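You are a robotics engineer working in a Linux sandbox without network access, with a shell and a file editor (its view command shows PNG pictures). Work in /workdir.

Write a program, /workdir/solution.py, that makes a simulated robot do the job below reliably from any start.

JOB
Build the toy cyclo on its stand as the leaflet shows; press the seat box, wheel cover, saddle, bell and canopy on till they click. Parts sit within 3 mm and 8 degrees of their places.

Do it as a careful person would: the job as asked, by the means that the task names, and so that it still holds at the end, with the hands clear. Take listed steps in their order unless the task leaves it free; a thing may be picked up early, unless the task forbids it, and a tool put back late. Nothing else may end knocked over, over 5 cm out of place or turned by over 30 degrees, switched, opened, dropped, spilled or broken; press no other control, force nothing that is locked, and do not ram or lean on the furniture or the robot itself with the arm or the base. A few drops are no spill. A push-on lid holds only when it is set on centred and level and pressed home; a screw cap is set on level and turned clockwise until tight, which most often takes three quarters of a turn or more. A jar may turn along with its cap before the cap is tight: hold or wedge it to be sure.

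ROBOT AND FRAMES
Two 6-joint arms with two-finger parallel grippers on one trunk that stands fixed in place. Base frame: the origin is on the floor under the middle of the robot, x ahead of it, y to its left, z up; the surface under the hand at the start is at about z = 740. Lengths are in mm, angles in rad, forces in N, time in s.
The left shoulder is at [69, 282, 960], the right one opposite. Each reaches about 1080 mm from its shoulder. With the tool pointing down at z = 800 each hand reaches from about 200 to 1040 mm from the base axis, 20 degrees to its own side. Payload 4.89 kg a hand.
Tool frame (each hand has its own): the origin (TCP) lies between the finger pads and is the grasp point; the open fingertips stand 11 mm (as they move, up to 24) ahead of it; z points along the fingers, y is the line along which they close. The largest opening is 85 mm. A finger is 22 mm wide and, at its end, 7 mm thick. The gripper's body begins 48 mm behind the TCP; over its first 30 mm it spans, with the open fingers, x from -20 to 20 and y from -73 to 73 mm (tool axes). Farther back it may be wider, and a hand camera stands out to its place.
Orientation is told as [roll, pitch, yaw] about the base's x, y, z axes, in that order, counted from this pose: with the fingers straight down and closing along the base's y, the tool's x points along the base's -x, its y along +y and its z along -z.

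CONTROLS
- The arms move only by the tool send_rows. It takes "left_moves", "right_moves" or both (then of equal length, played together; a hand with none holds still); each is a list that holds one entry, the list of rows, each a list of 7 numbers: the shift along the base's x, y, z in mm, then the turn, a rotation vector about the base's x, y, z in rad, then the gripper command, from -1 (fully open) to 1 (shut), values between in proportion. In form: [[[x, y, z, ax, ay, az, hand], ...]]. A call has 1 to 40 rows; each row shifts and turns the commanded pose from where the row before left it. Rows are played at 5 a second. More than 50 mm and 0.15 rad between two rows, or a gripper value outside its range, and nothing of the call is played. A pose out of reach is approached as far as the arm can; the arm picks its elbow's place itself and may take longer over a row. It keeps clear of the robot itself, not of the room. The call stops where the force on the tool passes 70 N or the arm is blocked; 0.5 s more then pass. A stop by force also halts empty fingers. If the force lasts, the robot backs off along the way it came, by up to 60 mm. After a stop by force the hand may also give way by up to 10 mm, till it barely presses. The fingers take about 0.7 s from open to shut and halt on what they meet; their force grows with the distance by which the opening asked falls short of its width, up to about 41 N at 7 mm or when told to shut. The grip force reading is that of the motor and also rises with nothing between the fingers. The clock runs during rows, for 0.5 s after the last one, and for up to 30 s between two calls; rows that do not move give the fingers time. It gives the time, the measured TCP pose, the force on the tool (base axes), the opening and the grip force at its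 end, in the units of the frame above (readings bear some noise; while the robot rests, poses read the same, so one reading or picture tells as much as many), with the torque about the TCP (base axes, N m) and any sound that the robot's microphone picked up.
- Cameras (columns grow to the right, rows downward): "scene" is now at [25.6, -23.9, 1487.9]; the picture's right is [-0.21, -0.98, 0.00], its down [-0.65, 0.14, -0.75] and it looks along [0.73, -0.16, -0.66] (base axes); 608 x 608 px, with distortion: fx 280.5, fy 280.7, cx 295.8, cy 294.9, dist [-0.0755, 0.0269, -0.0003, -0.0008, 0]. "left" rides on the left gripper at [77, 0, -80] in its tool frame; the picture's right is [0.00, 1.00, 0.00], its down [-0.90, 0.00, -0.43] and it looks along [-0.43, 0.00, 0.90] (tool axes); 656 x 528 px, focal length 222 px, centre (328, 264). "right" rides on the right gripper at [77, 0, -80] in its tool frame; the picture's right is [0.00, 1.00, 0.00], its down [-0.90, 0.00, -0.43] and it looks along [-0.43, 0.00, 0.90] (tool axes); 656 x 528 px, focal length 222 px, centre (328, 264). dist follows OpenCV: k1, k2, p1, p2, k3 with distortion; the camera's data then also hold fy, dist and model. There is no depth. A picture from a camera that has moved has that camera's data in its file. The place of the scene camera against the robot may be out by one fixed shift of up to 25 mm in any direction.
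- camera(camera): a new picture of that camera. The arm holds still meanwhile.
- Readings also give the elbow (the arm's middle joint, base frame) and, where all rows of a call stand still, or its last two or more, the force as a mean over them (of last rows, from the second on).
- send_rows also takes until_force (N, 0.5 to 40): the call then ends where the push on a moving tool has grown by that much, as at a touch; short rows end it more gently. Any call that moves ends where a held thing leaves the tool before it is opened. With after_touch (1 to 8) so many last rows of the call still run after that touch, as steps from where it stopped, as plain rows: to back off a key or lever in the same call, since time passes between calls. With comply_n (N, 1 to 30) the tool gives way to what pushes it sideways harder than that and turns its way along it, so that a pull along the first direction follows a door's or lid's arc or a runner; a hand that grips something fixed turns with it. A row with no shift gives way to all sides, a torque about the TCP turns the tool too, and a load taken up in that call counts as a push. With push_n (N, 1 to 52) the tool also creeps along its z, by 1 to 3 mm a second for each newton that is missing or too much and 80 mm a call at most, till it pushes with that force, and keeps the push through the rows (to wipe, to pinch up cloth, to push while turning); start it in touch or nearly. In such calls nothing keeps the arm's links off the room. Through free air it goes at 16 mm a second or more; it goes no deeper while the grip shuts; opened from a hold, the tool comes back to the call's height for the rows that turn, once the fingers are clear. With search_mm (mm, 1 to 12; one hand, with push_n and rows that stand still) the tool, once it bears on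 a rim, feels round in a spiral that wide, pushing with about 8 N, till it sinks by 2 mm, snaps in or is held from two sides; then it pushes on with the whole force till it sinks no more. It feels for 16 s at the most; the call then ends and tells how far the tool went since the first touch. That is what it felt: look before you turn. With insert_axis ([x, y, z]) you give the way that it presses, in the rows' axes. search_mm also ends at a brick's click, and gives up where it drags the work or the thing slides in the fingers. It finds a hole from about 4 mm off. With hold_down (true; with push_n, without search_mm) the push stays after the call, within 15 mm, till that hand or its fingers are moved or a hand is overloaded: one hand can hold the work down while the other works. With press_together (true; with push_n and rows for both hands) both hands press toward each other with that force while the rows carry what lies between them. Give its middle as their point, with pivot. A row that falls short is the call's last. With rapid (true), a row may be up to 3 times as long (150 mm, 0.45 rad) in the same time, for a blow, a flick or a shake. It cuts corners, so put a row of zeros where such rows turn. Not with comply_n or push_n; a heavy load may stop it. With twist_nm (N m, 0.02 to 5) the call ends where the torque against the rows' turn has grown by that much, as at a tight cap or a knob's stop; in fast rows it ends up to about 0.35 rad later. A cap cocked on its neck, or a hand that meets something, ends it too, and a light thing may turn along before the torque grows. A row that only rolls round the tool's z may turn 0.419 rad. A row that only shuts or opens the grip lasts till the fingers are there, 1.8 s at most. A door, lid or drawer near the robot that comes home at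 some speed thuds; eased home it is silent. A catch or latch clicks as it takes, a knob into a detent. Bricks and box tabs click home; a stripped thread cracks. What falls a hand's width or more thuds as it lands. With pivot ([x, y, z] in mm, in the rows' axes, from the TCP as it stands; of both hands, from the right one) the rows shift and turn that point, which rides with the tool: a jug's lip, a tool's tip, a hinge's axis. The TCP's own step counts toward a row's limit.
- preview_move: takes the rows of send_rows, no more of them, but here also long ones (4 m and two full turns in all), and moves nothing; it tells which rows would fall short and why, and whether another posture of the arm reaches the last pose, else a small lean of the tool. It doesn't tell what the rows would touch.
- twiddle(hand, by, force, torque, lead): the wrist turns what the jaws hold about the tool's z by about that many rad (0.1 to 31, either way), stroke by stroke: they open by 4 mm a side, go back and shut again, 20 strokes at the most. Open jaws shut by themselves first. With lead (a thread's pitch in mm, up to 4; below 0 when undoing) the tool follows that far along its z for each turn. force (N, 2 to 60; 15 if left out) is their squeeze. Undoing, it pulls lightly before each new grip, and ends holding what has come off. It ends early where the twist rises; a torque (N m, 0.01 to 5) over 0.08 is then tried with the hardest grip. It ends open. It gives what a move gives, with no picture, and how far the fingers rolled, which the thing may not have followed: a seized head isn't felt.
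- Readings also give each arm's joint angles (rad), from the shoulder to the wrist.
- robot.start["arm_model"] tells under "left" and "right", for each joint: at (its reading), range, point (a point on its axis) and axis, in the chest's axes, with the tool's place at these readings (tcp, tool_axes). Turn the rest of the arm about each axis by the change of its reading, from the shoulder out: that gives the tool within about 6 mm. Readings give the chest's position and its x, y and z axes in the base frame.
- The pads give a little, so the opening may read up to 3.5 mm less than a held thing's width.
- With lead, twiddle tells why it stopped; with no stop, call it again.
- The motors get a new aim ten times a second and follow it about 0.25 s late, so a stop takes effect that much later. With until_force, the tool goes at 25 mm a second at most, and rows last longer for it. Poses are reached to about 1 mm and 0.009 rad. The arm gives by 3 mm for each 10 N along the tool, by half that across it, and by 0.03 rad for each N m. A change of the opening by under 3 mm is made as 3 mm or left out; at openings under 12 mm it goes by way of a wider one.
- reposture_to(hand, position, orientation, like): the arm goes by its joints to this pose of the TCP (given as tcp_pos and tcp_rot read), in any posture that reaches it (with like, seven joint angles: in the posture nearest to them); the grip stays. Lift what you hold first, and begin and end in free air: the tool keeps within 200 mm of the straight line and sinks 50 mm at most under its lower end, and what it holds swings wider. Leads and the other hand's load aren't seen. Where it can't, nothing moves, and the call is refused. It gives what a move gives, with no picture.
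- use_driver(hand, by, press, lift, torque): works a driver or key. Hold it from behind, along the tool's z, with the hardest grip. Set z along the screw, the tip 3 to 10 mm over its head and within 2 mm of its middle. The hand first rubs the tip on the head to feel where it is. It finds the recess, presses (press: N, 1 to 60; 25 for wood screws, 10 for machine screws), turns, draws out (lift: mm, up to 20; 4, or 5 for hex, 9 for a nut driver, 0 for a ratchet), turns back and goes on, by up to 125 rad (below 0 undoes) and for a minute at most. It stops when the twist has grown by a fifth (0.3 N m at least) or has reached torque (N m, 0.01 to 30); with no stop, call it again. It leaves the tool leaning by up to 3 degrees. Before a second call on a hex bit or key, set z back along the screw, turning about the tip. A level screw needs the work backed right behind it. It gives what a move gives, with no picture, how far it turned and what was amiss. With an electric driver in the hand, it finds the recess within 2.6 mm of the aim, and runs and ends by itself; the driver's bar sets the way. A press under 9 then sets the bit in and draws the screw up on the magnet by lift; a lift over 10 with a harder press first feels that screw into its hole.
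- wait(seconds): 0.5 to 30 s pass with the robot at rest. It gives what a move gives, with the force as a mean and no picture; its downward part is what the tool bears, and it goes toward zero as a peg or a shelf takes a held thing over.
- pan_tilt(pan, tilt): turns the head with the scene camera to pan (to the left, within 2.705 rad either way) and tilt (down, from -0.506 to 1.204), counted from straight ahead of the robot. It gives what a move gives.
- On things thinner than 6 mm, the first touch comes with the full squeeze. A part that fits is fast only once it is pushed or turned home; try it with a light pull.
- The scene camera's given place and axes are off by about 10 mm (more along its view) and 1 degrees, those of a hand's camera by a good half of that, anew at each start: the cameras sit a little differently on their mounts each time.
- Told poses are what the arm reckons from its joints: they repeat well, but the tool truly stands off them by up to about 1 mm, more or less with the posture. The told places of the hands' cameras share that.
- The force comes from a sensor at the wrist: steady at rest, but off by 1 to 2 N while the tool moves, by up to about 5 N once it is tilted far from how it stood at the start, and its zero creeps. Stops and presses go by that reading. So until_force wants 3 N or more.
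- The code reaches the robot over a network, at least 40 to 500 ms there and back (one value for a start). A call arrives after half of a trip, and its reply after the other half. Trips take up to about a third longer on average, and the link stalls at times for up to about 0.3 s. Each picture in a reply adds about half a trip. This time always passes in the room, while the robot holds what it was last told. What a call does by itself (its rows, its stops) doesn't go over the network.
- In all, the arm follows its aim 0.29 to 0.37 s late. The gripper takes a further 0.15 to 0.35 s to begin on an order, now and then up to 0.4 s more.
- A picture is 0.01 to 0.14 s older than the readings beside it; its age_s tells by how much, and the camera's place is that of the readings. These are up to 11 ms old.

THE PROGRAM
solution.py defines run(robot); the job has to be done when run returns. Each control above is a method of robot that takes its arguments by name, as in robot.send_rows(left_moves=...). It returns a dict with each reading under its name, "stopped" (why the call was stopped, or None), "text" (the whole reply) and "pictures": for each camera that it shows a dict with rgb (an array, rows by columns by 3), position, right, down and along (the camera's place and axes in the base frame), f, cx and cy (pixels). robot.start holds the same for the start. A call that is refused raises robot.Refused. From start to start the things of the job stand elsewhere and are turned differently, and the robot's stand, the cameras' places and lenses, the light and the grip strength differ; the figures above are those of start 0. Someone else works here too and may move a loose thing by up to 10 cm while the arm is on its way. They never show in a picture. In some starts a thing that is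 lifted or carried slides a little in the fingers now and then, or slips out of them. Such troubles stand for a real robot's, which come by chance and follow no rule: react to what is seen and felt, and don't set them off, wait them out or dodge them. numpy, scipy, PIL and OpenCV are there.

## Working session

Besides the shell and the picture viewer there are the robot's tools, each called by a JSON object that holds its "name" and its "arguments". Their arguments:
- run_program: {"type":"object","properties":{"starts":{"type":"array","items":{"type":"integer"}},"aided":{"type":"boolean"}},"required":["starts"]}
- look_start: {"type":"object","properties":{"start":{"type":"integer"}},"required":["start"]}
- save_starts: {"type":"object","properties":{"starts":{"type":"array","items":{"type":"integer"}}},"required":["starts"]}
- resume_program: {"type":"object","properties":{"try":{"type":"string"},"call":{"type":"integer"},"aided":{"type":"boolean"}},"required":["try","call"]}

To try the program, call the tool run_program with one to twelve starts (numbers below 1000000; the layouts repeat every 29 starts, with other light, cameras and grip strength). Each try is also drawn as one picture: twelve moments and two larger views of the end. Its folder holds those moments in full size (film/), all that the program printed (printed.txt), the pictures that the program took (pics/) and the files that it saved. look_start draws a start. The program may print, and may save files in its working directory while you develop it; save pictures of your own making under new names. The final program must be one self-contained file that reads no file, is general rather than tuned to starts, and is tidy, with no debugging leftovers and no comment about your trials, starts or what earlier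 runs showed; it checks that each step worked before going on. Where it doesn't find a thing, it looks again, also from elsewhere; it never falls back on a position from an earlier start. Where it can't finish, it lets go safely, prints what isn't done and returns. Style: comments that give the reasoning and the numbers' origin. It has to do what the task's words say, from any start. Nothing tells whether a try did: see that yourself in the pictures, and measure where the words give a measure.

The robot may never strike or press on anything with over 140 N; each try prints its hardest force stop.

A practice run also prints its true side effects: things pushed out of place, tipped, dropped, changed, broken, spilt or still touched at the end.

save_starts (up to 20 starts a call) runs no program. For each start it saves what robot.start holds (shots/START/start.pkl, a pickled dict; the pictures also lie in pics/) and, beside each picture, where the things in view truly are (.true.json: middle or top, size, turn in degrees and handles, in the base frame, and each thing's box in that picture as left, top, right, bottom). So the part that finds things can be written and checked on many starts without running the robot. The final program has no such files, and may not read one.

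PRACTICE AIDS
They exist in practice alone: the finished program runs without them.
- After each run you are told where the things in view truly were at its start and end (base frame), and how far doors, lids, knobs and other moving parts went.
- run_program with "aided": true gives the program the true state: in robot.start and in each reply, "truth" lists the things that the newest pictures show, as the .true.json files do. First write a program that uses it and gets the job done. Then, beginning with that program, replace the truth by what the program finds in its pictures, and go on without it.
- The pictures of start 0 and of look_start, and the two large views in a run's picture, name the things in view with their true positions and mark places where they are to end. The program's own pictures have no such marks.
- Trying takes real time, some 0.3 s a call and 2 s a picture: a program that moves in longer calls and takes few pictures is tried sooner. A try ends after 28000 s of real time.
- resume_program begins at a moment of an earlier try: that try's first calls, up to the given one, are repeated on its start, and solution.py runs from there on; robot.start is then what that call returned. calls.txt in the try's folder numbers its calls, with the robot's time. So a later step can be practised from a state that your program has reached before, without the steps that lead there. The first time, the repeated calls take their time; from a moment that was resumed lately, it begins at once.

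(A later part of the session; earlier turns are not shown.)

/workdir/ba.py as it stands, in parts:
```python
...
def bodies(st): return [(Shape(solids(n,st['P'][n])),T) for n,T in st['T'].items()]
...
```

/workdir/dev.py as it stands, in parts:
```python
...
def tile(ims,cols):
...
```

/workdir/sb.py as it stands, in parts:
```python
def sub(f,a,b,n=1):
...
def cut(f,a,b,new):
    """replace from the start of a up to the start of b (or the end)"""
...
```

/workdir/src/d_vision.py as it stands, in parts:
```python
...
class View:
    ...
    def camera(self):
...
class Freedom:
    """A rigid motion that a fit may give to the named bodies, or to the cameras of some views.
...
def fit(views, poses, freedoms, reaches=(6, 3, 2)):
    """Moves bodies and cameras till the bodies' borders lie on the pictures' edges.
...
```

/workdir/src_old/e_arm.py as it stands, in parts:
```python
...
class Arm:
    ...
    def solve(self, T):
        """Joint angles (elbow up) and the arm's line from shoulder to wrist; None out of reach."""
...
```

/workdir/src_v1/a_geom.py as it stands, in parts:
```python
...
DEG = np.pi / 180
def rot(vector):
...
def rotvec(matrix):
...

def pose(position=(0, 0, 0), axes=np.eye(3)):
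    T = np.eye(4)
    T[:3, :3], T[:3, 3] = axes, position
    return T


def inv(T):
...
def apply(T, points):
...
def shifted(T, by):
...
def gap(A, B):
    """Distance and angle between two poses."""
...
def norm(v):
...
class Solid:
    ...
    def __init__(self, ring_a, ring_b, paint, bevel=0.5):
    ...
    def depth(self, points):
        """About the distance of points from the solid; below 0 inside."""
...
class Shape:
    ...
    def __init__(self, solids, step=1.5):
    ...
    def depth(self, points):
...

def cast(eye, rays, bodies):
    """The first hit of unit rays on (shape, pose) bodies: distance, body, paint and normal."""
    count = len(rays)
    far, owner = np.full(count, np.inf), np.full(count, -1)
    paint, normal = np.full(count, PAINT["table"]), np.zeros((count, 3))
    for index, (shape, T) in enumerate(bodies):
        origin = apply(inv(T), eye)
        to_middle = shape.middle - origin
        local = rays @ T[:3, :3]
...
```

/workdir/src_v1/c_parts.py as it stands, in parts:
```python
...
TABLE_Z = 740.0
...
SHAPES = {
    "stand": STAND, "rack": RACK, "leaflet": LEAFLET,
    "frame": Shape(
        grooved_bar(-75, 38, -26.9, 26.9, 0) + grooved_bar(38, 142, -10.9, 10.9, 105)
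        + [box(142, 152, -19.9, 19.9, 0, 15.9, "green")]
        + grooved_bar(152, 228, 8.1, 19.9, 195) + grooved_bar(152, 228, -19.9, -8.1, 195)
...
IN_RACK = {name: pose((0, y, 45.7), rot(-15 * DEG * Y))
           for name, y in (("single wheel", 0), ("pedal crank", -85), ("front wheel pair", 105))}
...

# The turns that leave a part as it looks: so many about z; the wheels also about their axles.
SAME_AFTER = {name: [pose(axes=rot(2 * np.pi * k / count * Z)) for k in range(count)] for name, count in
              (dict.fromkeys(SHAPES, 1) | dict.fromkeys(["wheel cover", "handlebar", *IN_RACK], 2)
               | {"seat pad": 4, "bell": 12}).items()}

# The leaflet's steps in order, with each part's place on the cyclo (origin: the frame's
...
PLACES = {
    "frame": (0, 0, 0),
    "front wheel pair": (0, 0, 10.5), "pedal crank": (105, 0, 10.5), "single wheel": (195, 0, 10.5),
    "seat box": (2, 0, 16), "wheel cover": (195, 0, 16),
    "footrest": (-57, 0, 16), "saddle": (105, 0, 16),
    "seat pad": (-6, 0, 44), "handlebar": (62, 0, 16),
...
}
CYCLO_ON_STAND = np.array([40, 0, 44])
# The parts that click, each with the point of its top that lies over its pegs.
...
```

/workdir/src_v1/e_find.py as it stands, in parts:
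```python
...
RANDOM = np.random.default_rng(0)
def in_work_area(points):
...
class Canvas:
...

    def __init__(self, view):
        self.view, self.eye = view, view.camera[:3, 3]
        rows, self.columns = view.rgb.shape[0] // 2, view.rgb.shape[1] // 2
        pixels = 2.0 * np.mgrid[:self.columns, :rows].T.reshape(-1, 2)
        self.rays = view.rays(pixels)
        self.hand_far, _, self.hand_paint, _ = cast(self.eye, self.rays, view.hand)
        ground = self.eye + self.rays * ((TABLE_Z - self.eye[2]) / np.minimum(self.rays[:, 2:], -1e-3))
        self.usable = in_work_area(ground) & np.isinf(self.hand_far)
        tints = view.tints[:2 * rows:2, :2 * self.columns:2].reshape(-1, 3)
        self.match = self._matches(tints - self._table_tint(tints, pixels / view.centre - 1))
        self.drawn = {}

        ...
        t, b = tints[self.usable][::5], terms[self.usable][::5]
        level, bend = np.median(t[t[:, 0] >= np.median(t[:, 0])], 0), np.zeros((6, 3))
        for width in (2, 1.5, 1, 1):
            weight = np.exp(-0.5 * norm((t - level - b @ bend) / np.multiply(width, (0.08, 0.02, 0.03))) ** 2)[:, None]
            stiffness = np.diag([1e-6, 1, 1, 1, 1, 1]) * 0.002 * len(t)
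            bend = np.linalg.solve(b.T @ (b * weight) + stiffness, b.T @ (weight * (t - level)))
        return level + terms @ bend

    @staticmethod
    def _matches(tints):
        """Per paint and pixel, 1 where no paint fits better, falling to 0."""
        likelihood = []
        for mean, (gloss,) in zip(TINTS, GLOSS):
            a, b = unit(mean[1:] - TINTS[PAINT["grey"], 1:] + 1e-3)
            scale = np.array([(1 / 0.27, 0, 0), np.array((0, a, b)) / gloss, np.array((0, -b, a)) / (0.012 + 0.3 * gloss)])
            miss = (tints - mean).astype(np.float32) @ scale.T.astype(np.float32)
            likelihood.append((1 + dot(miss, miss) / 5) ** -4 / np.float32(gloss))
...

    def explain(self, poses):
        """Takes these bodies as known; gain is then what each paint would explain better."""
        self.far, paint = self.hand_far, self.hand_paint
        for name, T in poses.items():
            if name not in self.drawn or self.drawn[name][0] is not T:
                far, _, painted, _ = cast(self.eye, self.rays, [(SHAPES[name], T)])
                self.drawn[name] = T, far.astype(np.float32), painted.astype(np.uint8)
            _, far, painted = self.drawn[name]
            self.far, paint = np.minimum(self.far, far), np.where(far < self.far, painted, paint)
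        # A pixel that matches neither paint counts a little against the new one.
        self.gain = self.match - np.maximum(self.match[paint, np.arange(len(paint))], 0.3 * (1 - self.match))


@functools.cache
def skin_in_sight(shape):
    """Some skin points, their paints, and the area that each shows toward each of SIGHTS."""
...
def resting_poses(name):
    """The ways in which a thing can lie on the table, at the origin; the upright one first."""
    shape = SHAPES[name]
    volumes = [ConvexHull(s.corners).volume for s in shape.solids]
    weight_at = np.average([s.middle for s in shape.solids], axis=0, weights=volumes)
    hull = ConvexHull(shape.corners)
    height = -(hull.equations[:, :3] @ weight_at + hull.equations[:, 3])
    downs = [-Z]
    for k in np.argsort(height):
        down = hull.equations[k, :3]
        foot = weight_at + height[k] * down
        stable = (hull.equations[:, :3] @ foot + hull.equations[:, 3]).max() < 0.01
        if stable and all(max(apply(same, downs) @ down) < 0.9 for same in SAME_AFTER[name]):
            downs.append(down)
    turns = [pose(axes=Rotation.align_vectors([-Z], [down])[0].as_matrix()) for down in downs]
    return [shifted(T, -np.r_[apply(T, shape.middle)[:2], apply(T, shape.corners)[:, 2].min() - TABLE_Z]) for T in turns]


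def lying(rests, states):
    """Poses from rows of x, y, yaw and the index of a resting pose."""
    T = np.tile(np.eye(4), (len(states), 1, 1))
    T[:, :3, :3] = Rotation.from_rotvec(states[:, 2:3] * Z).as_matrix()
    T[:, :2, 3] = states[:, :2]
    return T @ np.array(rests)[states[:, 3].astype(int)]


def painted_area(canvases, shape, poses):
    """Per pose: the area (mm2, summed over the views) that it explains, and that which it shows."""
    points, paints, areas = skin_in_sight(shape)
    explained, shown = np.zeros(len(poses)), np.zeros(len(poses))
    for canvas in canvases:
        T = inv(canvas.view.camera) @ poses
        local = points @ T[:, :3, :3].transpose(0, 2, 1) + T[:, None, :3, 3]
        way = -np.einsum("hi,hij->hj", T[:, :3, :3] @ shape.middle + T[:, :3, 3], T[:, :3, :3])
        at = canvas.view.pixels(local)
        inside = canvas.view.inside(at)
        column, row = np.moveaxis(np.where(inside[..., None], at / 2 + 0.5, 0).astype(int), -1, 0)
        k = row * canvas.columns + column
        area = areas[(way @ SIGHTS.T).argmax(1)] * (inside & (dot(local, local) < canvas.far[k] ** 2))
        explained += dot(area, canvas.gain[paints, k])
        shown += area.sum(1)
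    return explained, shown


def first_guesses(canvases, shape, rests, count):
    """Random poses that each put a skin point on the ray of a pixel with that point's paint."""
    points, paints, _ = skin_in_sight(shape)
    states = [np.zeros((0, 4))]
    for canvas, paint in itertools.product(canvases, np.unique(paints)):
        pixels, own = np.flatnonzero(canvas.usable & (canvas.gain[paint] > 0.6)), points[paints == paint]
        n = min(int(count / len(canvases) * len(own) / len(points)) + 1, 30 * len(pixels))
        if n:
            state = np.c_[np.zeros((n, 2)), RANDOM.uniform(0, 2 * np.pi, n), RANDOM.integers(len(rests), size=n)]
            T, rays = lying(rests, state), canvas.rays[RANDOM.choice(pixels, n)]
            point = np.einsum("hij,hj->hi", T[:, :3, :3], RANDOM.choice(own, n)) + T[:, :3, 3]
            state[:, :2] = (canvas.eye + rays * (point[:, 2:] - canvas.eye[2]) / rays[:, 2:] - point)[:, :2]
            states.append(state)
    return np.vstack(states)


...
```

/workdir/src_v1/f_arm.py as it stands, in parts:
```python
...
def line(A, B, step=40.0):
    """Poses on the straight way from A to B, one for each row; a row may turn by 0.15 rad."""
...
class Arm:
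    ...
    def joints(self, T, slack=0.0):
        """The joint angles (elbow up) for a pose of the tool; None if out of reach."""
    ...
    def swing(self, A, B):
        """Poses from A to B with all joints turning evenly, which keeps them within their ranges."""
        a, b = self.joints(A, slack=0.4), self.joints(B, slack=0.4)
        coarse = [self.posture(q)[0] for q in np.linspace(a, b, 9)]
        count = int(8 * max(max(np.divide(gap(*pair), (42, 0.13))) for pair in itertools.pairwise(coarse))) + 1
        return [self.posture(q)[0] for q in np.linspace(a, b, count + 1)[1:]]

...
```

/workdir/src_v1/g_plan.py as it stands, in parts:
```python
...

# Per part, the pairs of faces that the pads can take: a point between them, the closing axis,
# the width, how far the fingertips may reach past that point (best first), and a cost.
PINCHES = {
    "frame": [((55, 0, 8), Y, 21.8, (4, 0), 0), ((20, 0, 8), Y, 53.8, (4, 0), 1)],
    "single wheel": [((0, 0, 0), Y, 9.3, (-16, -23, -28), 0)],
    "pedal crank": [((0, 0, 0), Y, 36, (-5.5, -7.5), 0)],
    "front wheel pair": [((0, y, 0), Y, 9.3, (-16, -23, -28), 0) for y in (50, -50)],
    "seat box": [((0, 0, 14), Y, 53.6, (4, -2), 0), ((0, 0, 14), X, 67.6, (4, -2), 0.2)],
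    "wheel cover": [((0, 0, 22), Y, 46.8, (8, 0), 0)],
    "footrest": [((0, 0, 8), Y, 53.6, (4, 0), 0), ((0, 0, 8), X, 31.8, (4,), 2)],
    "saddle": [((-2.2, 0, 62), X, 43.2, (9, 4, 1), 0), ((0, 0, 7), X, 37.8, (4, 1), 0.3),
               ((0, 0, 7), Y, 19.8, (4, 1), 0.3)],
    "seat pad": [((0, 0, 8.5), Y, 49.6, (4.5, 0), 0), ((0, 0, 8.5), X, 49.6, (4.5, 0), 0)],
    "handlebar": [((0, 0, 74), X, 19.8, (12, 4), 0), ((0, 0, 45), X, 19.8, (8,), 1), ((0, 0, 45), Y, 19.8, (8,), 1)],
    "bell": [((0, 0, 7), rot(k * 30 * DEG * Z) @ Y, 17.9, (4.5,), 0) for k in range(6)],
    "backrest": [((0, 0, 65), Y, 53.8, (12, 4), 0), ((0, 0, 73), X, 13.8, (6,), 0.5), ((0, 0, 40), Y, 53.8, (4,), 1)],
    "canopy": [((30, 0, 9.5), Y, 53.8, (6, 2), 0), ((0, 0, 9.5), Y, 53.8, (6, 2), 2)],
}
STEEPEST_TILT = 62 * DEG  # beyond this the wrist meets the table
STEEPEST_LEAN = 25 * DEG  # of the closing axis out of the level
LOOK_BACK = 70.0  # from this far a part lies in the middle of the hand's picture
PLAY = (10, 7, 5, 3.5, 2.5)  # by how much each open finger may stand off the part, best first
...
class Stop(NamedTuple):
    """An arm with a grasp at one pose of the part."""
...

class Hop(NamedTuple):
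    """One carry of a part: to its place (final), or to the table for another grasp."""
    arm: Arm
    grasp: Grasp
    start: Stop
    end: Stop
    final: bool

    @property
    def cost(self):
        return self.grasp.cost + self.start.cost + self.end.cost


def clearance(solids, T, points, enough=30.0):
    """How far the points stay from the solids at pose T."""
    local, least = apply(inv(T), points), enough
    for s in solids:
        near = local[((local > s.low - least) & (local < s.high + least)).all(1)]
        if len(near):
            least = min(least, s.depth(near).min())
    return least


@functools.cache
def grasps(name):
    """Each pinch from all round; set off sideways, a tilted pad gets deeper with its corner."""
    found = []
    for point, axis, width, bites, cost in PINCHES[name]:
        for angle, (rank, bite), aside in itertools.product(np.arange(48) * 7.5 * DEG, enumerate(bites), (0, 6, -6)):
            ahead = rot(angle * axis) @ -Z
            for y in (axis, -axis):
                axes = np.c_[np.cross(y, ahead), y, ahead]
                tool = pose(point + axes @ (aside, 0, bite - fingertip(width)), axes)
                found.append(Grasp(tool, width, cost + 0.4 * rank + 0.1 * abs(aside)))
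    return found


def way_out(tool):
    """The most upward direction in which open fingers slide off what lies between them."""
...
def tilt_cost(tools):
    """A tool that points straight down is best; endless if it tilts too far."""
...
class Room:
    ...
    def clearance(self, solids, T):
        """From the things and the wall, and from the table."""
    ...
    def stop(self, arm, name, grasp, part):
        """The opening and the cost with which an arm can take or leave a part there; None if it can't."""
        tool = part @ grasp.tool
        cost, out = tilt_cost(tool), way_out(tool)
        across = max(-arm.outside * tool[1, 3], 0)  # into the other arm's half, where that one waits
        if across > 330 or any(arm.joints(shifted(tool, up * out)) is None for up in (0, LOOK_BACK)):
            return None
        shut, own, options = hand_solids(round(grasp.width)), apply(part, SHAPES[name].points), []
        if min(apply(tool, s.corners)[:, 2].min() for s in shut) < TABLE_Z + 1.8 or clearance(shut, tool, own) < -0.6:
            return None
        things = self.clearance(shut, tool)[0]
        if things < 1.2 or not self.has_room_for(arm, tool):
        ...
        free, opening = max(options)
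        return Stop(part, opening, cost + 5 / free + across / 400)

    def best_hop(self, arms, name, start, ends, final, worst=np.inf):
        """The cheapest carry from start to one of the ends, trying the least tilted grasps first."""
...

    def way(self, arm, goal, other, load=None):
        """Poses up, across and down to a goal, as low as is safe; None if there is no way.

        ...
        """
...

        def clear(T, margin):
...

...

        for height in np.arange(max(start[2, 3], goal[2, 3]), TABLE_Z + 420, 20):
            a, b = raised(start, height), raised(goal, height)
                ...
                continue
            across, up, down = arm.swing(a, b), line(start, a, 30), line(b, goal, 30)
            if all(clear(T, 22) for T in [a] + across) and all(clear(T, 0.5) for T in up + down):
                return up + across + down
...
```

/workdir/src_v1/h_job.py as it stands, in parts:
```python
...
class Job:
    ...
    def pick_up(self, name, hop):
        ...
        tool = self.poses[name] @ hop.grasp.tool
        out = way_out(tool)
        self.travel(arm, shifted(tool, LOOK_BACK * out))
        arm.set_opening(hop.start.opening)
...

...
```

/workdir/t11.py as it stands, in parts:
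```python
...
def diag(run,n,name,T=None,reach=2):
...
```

```bash
cd /workdir && rm -rf src_v2 && cp -r src src_v2 && cat > ed1.py <<'E'
from sb import *
# ---- parts
sub('c_parts.py','''# The turns that leave a part as it looks: so many about z; the wheels also about their axles.
SAME_AFTER = {name: [pose(axes=rot(2 * np.pi * k / count * Z)) for k in range(count)] for name, count in
              (dict.fromkeys(SHAPES, 1) | dict.fromkeys(["wheel cover", "handlebar", *IN_RACK], 2)
               | {"seat pad": 4, "bell": 12}).items()}
''','''# The turns that leave a part as it looks: so many about z, and any about a round part's axis.
SAME_AFTER = {name: [pose(axes=rot(2 * np.pi * k / count * Z)) for k in range(count)] for name, count in
              (dict.fromkeys(SHAPES, 1) | dict.fromkeys(["wheel cover", "handlebar", *IN_RACK], 2)
               | {"seat pad": 4, "bell": 12}).items()}
ROUND = {"bell": Z, "single wheel": Y, "front wheel pair": Y}
''')
sub('c_parts.py','''CYCLO_ON_STAND =''','''SITS_ON = dict.fromkeys(PLACES, "frame") | {
    "frame": "stand", "seat pad": "seat box", "backrest": "seat box", "bell": "handlebar", "canopy": "backrest"}
CYCLO_ON_STAND =''')
open('src/c_parts.py','a').write('''

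def likeness(name, poses, T):
    """The cosine of the angle by which a part at these poses looks turned against T."""
    turns = np.array([T[:3, :3].T @ poses[..., :3, :3] @ same[:3, :3] for same in SAME_AFTER[name]])
    cosines = turns @ ROUND[name] @ ROUND[name] if name in ROUND else (np.einsum("...ii", turns) - 1) / 2
    return cosines


def most_alike(name, T, U):
    """Of the poses in which a part looks as at T, the one that is turned most like U."""
    T = T @ SAME_AFTER[name][likeness(name, T, U).argmax()]
    if name in ROUND:
        return pose(T[:3, 3], swing_onto(U[:3, :3] @ ROUND[name], T[:3, :3] @ ROUND[name]) @ U[:3, :3])
    return T


def offset(name, T, U):
    """The distance between a part's middles at two poses, and the angle between them."""
    T, middle = most_alike(name, T, U), SHAPES[name].middle
    return norm(apply(T, middle) - apply(U, middle)), gap(T, U)[1]
''')
sub('c_parts.py','''    cosines = turns @ ROUND[name] @ ROUND[name] if name in ROUND else (np.einsum("...ii", turns) - 1) / 2
    return cosines
''','''    return turns @ ROUND[name] @ ROUND[name] if name in ROUND else (np.einsum("...ii", turns) - 1) / 2
''')
sub('c_parts.py','"""The cosine of the angle by which a part at these poses looks turned against T."""','"""The cosines of the angles between T and a part at these poses, after each of SAME_AFTER."""')
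sub('a_geom.py','''def pose(position''','''def swing_onto(a, b):
    """The shortest turn that lays direction a onto b."""
    return Rotation.align_vectors([b], [a])[0].as_matrix()


def pose(position''')
# clearance moves to the geometry
sub('g_plan.py','''def clearance(solids, T, points, enough=30.0):
    """How far the points stay from the solids at pose T."""
    local, least = apply(inv(T), points), enough
    for s in solids:
        near = local[((local > s.low - least) & (local < s.high + least)).all(1)]
        if len(near):
            least = min(least, s.depth(near).min())
    return least


''','')
sub('a_geom.py','''def cast(eye''','''def clearance(solids, T, points, enough=30.0):
    """How far the points stay from the solids at pose T."""
    local, least = apply(inv(T), points), enough
    for s in solids:
        near = local[((local > s.low - least) & (local < s.high + least)).all(1)]
        if len(near):
            least = min(least, s.depth(near).min())
    return least


def cast(eye''')
# ---- finding
cut('e_find.py','    def __init__(self, view):','    @staticmethod','''    def __init__(self, view, known):
        self.view, self.eye, self.drawn = view, view.camera[:3, 3], {}
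        rows, self.columns = view.rgb.shape[0] // 2, view.rgb.shape[1] // 2
        pixels = 2.0 * np.mgrid[:self.columns, :rows].T.reshape(-1, 2)
        self.rays = view.rays(pixels)
        self.hand_far, _, self.hand_paint, _ = cast(self.eye, self.rays, view.hand)
        ground = self.eye + self.rays * ((TABLE_Z - self.eye[2]) / np.minimum(self.rays[:, 2:], -1e-3))
        self.usable = in_work_area(ground) & np.isinf(self.hand_far)
        bare = self.usable & np.isinf(self._draw(known)[0])
        tints = view.tints[:2 * rows:2, :2 * self.columns:2].reshape(-1, 3)
        table = self._table_tint(tints, pixels / view.centre - 1, bare if bare.sum() > 500 else np.isinf(self.hand_far))
        self.match = self._matches(tints - table)

    @staticmethod
    def _table_tint(tints, at, bare):
        """The table is the main bright thing in view; a quadratic follows its lighting."""
        u, v = at.T
        terms = np.c_[np.ones(len(u)), u, v, u * u, u * v, v * v]
        t, b = tints[bare][::5], terms[bare][::5]
        level, bend = np.median(t[t[:, 0] >= np.median(t[:, 0])], 0), np.zeros((6, 3))
        for width in (2, 1.5, 1, 1):
            weight = np.exp(-0.5 * norm((t - level - b @ bend) / np.multiply(width, (0.08, 0.02, 0.03))) ** 2)[:, None]
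            stiffness = np.diag([1e-6, 1, 1, 1, 1, 1]) * 0.002 * len(t)
            bend = np.linalg.solve(b.T @ (b * weight) + stiffness, b.T @ (weight * (t - level)))
        return level + terms @ bend

''')
cut('e_find.py','    def explain(self','@functools.cache','''    def _draw(self, poses):
        """Per pixel, the distance and the paint of the nearest of these bodies."""
        nearest, paint = self.hand_far, self.hand_paint
        for name, T in poses.items():
            if name not in self.drawn or self.drawn[name][0] is not T:
                far, _, painted, _ = cast(self.eye, self.rays, [(SHAPES[name], T)])
                self.drawn[name] = T, far.astype(np.float32), painted.astype(np.uint8)
            _, far, painted = self.drawn[name]
            nearest, paint = np.minimum(nearest, far), np.where(far < nearest, painted, paint)
        return nearest, paint

    def explain(self, poses):
        """Takes these bodies as known; gain is then what each paint would explain better."""
        self.far, paint = self._draw(poses)
        # A pixel that matches neither paint counts a little against the new one.
        self.gain = self.match - np.maximum(self.match[paint, np.arange(len(paint))], 0.3 * (1 - self.match))


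''')
sub('e_find.py','pose(axes=Rotation.align_vectors([-Z], [down])[0].as_matrix())','pose(axes=swing_onto(down, -Z))')
sub('e_find.py','''        if stable and all(max(apply(same, downs) @ down) < 0.9 for same in SAME_AFTER[name]):
''','''        if name in ROUND:
            new = all(abs((apply(same, downs) - down) @ ROUND[name]).min() > 0.2 for same in SAME_AFTER[name])
        else:
            new = all(max(apply(same, downs) @ down) < 0.9 for same in SAME_AFTER[name])
        if stable and new:
''')
cut('e_find.py','def lying(','def painted_area','''def middles(shape, poses):
    return poses[:, :3, :3] @ shape.middle + poses[:, :3, 3]


def nudged(shape, poses, shifts, turns):
    """Many poses, each turned about the shape's middle and shifted."""
    moved = poses.copy()
    moved[:, :3, :3] = Rotation.from_rotvec(turns).as_matrix() @ poses[:, :3, :3]
    moved[:, :3, 3] += middles(shape, poses) + shifts - middles(shape, moved)
    return moved


''')
sub('e_find.py','''T[:, :3, :3] @ shape.middle + T[:, :3, 3], T[:, :3, :3])''','''middles(shape, T), T[:, :3, :3])''')
cut('e_find.py','def first_guesses',None,'''def first_guesses(canvases, shape, rests, count, tumbled):
    """Random poses that each put a skin point on the ray of a pixel with that point's paint."""
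    points, paints, _ = skin_in_sight(shape)
    guesses = [np.zeros((0, 4, 4))]
    for canvas, paint in itertools.product(canvases, np.unique(paints)):
        pixels, own = np.flatnonzero(canvas.usable & (canvas.gain[paint] > 0.6)), points[paints == paint]
        n = min(int(count / len(canvases) * len(own) / len(points)) + 1, 30 * len(pixels))
        if n:
            T = nudged(shape, RANDOM.choice(rests, n), 0, RANDOM.uniform(0, 2 * np.pi, (n, 1)) * Z)
            if tumbled:  # leaning on something, or lying on it
                T = nudged(shape, T, RANDOM.exponential(30, (n, 1)) * Z, RANDOM.normal(0, 0.25, (n, 3)))
            rays = canvas.rays[RANDOM.choice(pixels, n)]
            point = np.einsum("hij,hj->hi", T[:, :3, :3], RANDOM.choice(own, n)) + T[:, :3, 3]
            T[:, :3, 3] += canvas.eye + rays * (point[:, 2:] - canvas.eye[2]) / rays[:, 2:] - point
            guesses.append(T)
    guesses = np.vstack(guesses)
    return guesses[in_work_area(middles(shape, guesses))]


def distinct(name, poses, scores, apart, count):
    """The indices of the best poses that differ from each other in place or by 25 degrees."""
    chosen, order, at = [], np.argsort(-scores), middles(SHAPES[name], poses)
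    while len(order) and len(chosen) < count:
        best = order[0]
        chosen.append(best)
        order = order[(norm(at[order] - at[best]) > apart) | (likeness(name, poses[order], poses[best]).max(0) < 0.9)]
    return chosen


def climb(canvases, shape, poses, steps, tumbled):
    """Improves each pose by random steps of falling size (mm), on the table or in all directions."""
    for step in np.repeat(steps, 3 if tumbled else 1):
        change = step * RANDOM.normal(size=(10 * len(poses), 6)) * (0.6 if tumbled else np.array([1, 1, 0, 0, 0, 1]))
        change[::10] = 0
        tries = nudged(shape, np.repeat(poses, 10, axis=0), change[:, :3], change[:, 3:] * 1.5 / shape.radius)
        scores = painted_area(canvases, shape, tries)[0].reshape(-1, 10)
        poses = tries[10 * np.arange(len(poses)) + scores.argmax(1)]
    return poses, scores.max(1)


def search(canvases, name, rests, tumbled):
    """The few poses at which a thing explains most of the pictures."""
    shape, rests = SHAPES[name], np.array(rests)
    poses = first_guesses(canvases, shape, rests, 1600 * min(len(rests), 3), tumbled)
    if not len(poses):
        return []
    reach = min(0.25 * shape.radius + 3, 30)
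    poses = poses[distinct(name, poses, painted_area(canvases, shape, poses)[0], reach, 24)]
    poses, scores = climb(canvases, shape, poses, np.geomspace(reach, 3, 6), tumbled)
    # Most parts look much the same turned round, so the best place gets all turns and sides.
    best = poses[scores.argmax()]
    if tumbled:
        turns = nudged(shape, np.tile(best, (24, 1, 1)), 0, Rotation.create_group("O").as_rotvec() @ best[:3, :3].T)
    else:
        rest = rests[(rests[:, 2, :3] @ best[2, :3]).argmax()]
        yaws = rotvec(best[:3, :3] @ rest[:3, :3].T)[2] + np.tile(np.arange(4) * np.pi / 2, len(rests))
        turns = nudged(shape, np.repeat(rests, 4, axis=0), apply(best, shape.middle) * (1, 1, 0), np.outer(yaws, Z))
    poses = np.vstack([poses[distinct(name, poses, scores, reach, 6)], turns])
    poses, scores = climb(canvases, shape, poses, np.geomspace(0.7 * reach, 0.7, 10), tumbled)
    return [poses[k] for k in distinct(name, poses, scores, reach, 6 if tumbled else 4) if scores[k] > 0.7 * scores.max()]


def stands(name, T):
    """Whether a thing stands upright on the table."""
    return T[2, 2] > 0.9995 and abs(T[2, 3] - resting_poses(name)[0][2, 3]) < 1.2


def loose_freedom(name, T, shift):
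    """The freedom of a loose thing; unless it stands on the table, its height and tilt are unsure too."""
    tilt, lift = (0.002, 0.2) if stands(name, T) else (0.15, 2.0)
    turn = min(2 * shift / SHAPES[name].radius, 0.3)
    return Freedom([name], (shift, shift, lift), (tilt, tilt, turn), pose(apply(T, SHAPES[name].middle)))


def misfit(name, T, known):
    """By how many mm a thing would sink into the table or into other things, or float above them."""
    shape = SHAPES[name]
    gaps = [clearance(shape.solids, T, apply(U, SHAPES[other].points)) for other, U in known.items()]
    return abs(min([apply(T, shape.corners)[:, 2].min() - TABLE_Z] + gaps))


class Sighting(NamedTuple):
    pose: np.ndarray
    area: float  # that it explains, mm2
    paint_share: float  # of the area that it shows
    support: Support

    @property
    def plausible(self):
        """A thing shows 0.4 to 0.95 of its paint and 0.35 to 0.95 of its borders; by chance both stay under 0.3."""
        return self.support.borders > 15 and min(self.paint_share, self.support.share) > 0.22 and (
            self.support.share > 0.42 or self.paint_share + self.support.share > 0.9)


def sighting(canvases, name, known, T, freedom, reaches=(5, 4, 3, 2)):
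    """Fits a thing from pose T on, and weighs the result."""
    for canvas in canvases:
        canvas.explain(known)
    poses, support = fit([canvas.view for canvas in canvases], {**known, name: T}, [freedom], reaches)
    explained, shown = np.ravel(painted_area(canvases, SHAPES[name], poses[name][None]))
    return Sighting(poses[name], explained, explained / max(shown, 1), support[name])


def find(canvases, name, known, rests, tumbled=False, expected=()):
    """The best sighting of a thing, or None. Of about equal ones the expected, or else an upright one, wins."""
    for canvas in canvases:
        canvas.explain(known)
    guesses = [*expected, *search(canvases, name, rests, False), *(search(canvases, name, rests, True) if tumbled else ())]
    found = [sighting(canvases, name, known, T, loose_freedom(name, T, 5)) for T in guesses]
    if not found:
        return None
    most_area, most_evidence = max(max(s.area for s in found), 1), max(max(s.support.evidence for s in found), 10)
    merits = [2 * s.area / most_area + s.support.evidence / most_evidence
              + (0.2 if k < len(expected) else 0.1 * stands(name, s.pose))
              - (0.1 * np.clip(misfit(name, s.pose, known) - 2, 0, 8) if tumbled else 0) for k, s in enumerate(found)]
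    return found[np.argmax(merits)]
''')
# ---- planning
cut('g_plan.py','PINCHES = {','STEEPEST_TILT','''PINCHES = {
    "frame": [((55, 0, 8), Y, 21.8, (4, 0), 0), ((20, 0, 8), Y, 53.8, (4, 0), 1)],
    "single wheel": [((0, 0, 0), Y, 9.3, (-16, -23, -28), 0)] + across_disc(0, 79.8, (4, 1)),
    "pedal crank": [((0, 0, 0), Y, 36, (-5.5, -7.5), 0)] + across_disc(15, 27.8, (3,)) + across_disc(-15, 27.8, (3,)),
    "front wheel pair": [pinch for y in (50, -50)
                         for pinch in [((0, y, 0), Y, 9.3, (-16, -23, -28), 0)] + across_disc(y, 79.8, (4,))],
    "seat box": [((0, 0, 14), Y, 53.6, (4, -2), 0), ((0, 0, 14), X, 67.6, (4, -2), 0.2)],
    "wheel cover": [((0, 0, 22), Y, 46.8, (8, 0), 0)],
    "footrest": [((0, 0, 8), Y, 53.6, (4, 0), 0), ((0, 0, 8), X, 31.8, (4,), 2)],
    "saddle": [((-2.2, 0, 62), X, 43.2, (9, 4, 1), 0), ((0, 0, 7), X, 37.8, (4, 1), 0.3),
               ((0, 0, 7), Y, 19.8, (4, 1), 0.3)],
    "seat pad": [((0, 0, 8.5), Y, 49.6, (4.5, 0), 0), ((0, 0, 8.5), X, 49.6, (4.5, 0), 0)],
    "handlebar": [((0, 0, 74), X, 19.8, (12, 4), 0), ((0, 0, 45), X, 19.8, (8,), 1), ((0, 0, 45), Y, 19.8, (8,), 1)],
    "bell": [((0, 0, 7), rot(k * 30 * DEG * Z) @ Y, 17.9, (4.5, 2, 0), 0) for k in range(6)],
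    "backrest": [((0, 0, 65), Y, 53.8, (12, 4), 0), ((0, 0, 73), X, 13.8, (6,), 0.5), ((0, 0, 40), Y, 53.8, (4,), 1)],
    "canopy": [((30, 0, 9.5), Y, 53.8, (6, 2), 0), ((0, 0, 9.5), Y, 53.8, (6, 2), 2)],
}
''')
sub('g_plan.py','''# Per part, the pairs''','''def across_disc(y, diameter, bites):
    """Pinches on a disc's rim, for when it has fallen on its side."""
    return [((0, y, 0), rot(k * 30 * DEG * Y) @ X, diameter, bites, 2) for k in range(6)]


# Per part, the pairs''')
sub('g_plan.py','''        ahead = rot(angle * axis) @ -Z
''','''        ahead = rot(angle * axis) @ (-Z if abs(axis[2]) < 0.01 else Y)
''')
sub('g_plan.py','''LOOK_BACK = 70.0''','''FINAL_TILT_WEIGHT = 3  # seen aslant, a held part's lean is unsure by degrees, and then it binds on its pegs
TALLEST = 90.0  # of the loose parts
LOOK_BACK = 70.0''')
cut('g_plan.py','class Hop(','@functools.cache','''class Hop(NamedTuple):
    """One carry of a part: to its place (final), or to the table for another grasp."""
    arm: Arm
    grasp: Grasp
    start: Stop
    end: Stop
    final: bool
    cost: float


''')
sub('g_plan.py','''        cost, out = tilt_cost(tool), way_out(tool)
''','''        out = way_out(tool)
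''')
sub('g_plan.py','''Stop(part, opening, cost + 5 / free''','''Stop(part, opening, 5 / free''')
cut('g_plan.py','    def best_hop','    def way(','''    def best_hop(self, arms, name, start, ends, final, handicap, worst=np.inf):
        """The cheapest carry from start to one of the ends, trying the least tilted grasps first."""
        options = grasps(name)
        tools = np.array([grasp.tool for grasp in options])
        costs = ([grasp.cost for grasp in options] + handicap + tilt_cost(start @ tools)
                 + (FINAL_TILT_WEIGHT if final else 1) * np.array([tilt_cost(end @ tools) for end in ends]))
        best = None
        for e, g in zip(*np.unravel_index(costs.argsort(None), costs.shape)):
            if costs[e, g] + 0.9 >= worst:  # each stop adds at least 0.45 for its clearance
                break
            for arm in arms:
                stops = []
                for part in (start, ends[e]):
                    # A part's turned likenesses share their stops.
                    key = arm.side, options[g].width, (np.round(np.r_[part @ tools[g], part[2:]], 3) + 0).tobytes()
                    if key not in self.stops and all(stops):
                        self.stops[key] = self.stop(arm, name, options[g], part)
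                    stops.append(self.stops.get(key) and self.stops[key]._replace(part=part))
                if all(stops) and (cost := costs[e, g] + stops[0].cost + stops[1].cost) < worst:
                    best, worst = Hop(arm, options[g], *stops, final, cost), cost
        return best

''')
sub('g_plan.py','''        for height in np.arange(max(start[2, 3], goal[2, 3]), TABLE_Z + 420, 20):''','''        # The empty hand passes above all that someone may have moved; a load stays low, lest it fall far.
        lowest = max(start[2, 3], goal[2, 3], 0 if load else TABLE_Z + TALLEST + 40)
        wedged = not clear(start, 0.5)  # then straight up is the way out in any case
        for height in np.arange(lowest, TABLE_Z + 420, 20):''')
sub('g_plan.py','''            across, up, down = arm.swing(a, b), line(start, a, 30), line(b, goal, 30)
            if all(clear(T, 22) for T in [a] + across) and all(clear(T, 0.5) for T in up + down):''','''            across, up, down = arm.swing(a, b), line(start, a, 30), line(b, goal, 30)
            if all(clear(T, 22) for T in [a] + across) and all(clear(T, 0.5) for T in ([] if wedged else up) + down):''')
sub('f_arm.py','''        a, b = self.joints(A, slack=0.4), self.joints(B, slack=0.4)
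''','''        a, b = self.joints(A, slack=0.4), self.joints(B, slack=0.4)
''')
E
python3 ed1.py && cat t6.py && sed -n 1,40p t5.py
```

```text
from dev import *
res=pickle.load(open('fit8.pkl','rb'))
ORDER=["stand","leaflet","loaded rack","frame","wheel cover","seat pad","canopy","handlebar","backrest","seat box","saddle","footrest","bell"]
print([len(resting_poses(n)) for n in ORDER[3:]]); 
for s in map(int,sys.argv[1:]):
    views,te=survey(s); P,mounts=res[s]; P=dict(P); P.update({n:T for n,T in truth_poses(te).items() if n=='leaflet'}); P['loaded rack']=P['rack']
    for v,m in zip(views,mounts): v.mount=m
    t=time.time(); C=[Canvas(v) for v in views]; print('\n',s,end=''); known={}
    for n in ORDER:
        t=time.time(); rests=resting_poses(n); T,share,sup=find(C,n,known,rests if n=='saddle' else rests[:1])
        if T is None: print(n,'none'); continue
        known[n]=T
        e=min((gap(P[n]@S,T) for S in SAME_AFTER[n]),key=lambda g:g[1]) if n in P else None
        print(f" {n[:8]} {share:.2f}/{sup.share:.2f}", (f"ERR {e[0]:.1f} {e[1]/DEG:.0f}" if e[0]>1 or e[1]>2*DEG and n!='bell' else '') if e else show(T) if n!='stand' else '',end='|')
from dev import *
D=pickle.load(open('colours.pkl','rb'))
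col=dict(table=(255,255,0),green=(0,160,0),blue=(255,0,0),red=(0,0,255),yellow=(0,220,220),gold=(0,100,140),orange=(0,140,255),wood=(120,170,220),brown=(40,40,130),grey=(128,128,128),black=(0,0,0),cream=(0,255,0),paper=(255,0,255))
rng=[(-2.2,0.5),(-0.9,1.2),(-0.9,1.6)]
ims=[np.full((620,620,3),255,'u1') for _ in range(3)]
for p,c in col.items():
    a=np.vstack(D[p]); a=a[np.random.permutation(len(a))[:2500]]
    if not len(a): continue
    print(p,len(a),np.median(a[:,:3],0),(np.percentile(a[:,:3],84,0)-np.percentile(a[:,:3],16,0))/2, 'between starts',np.std([np.median(a[a[:,3]==s,:3],0) for s in STARTS if (a[:,3]==s).any()],0))
    for im,(i,j) in zip(ims,((1,2),(0,1),(0,2))):
        x=((a[:,i]-rng[i][0])/(rng[i][1]-rng[i][0])*619).clip(0,619).astype(int); y=619-((a[:,j]-rng[j][0])/(rng[j][1]-rng[j][0])*619).clip(0,619).astype(int)
        im[y,x]=c
cv2.imwrite('v/a.png',tile(ims,3))
```

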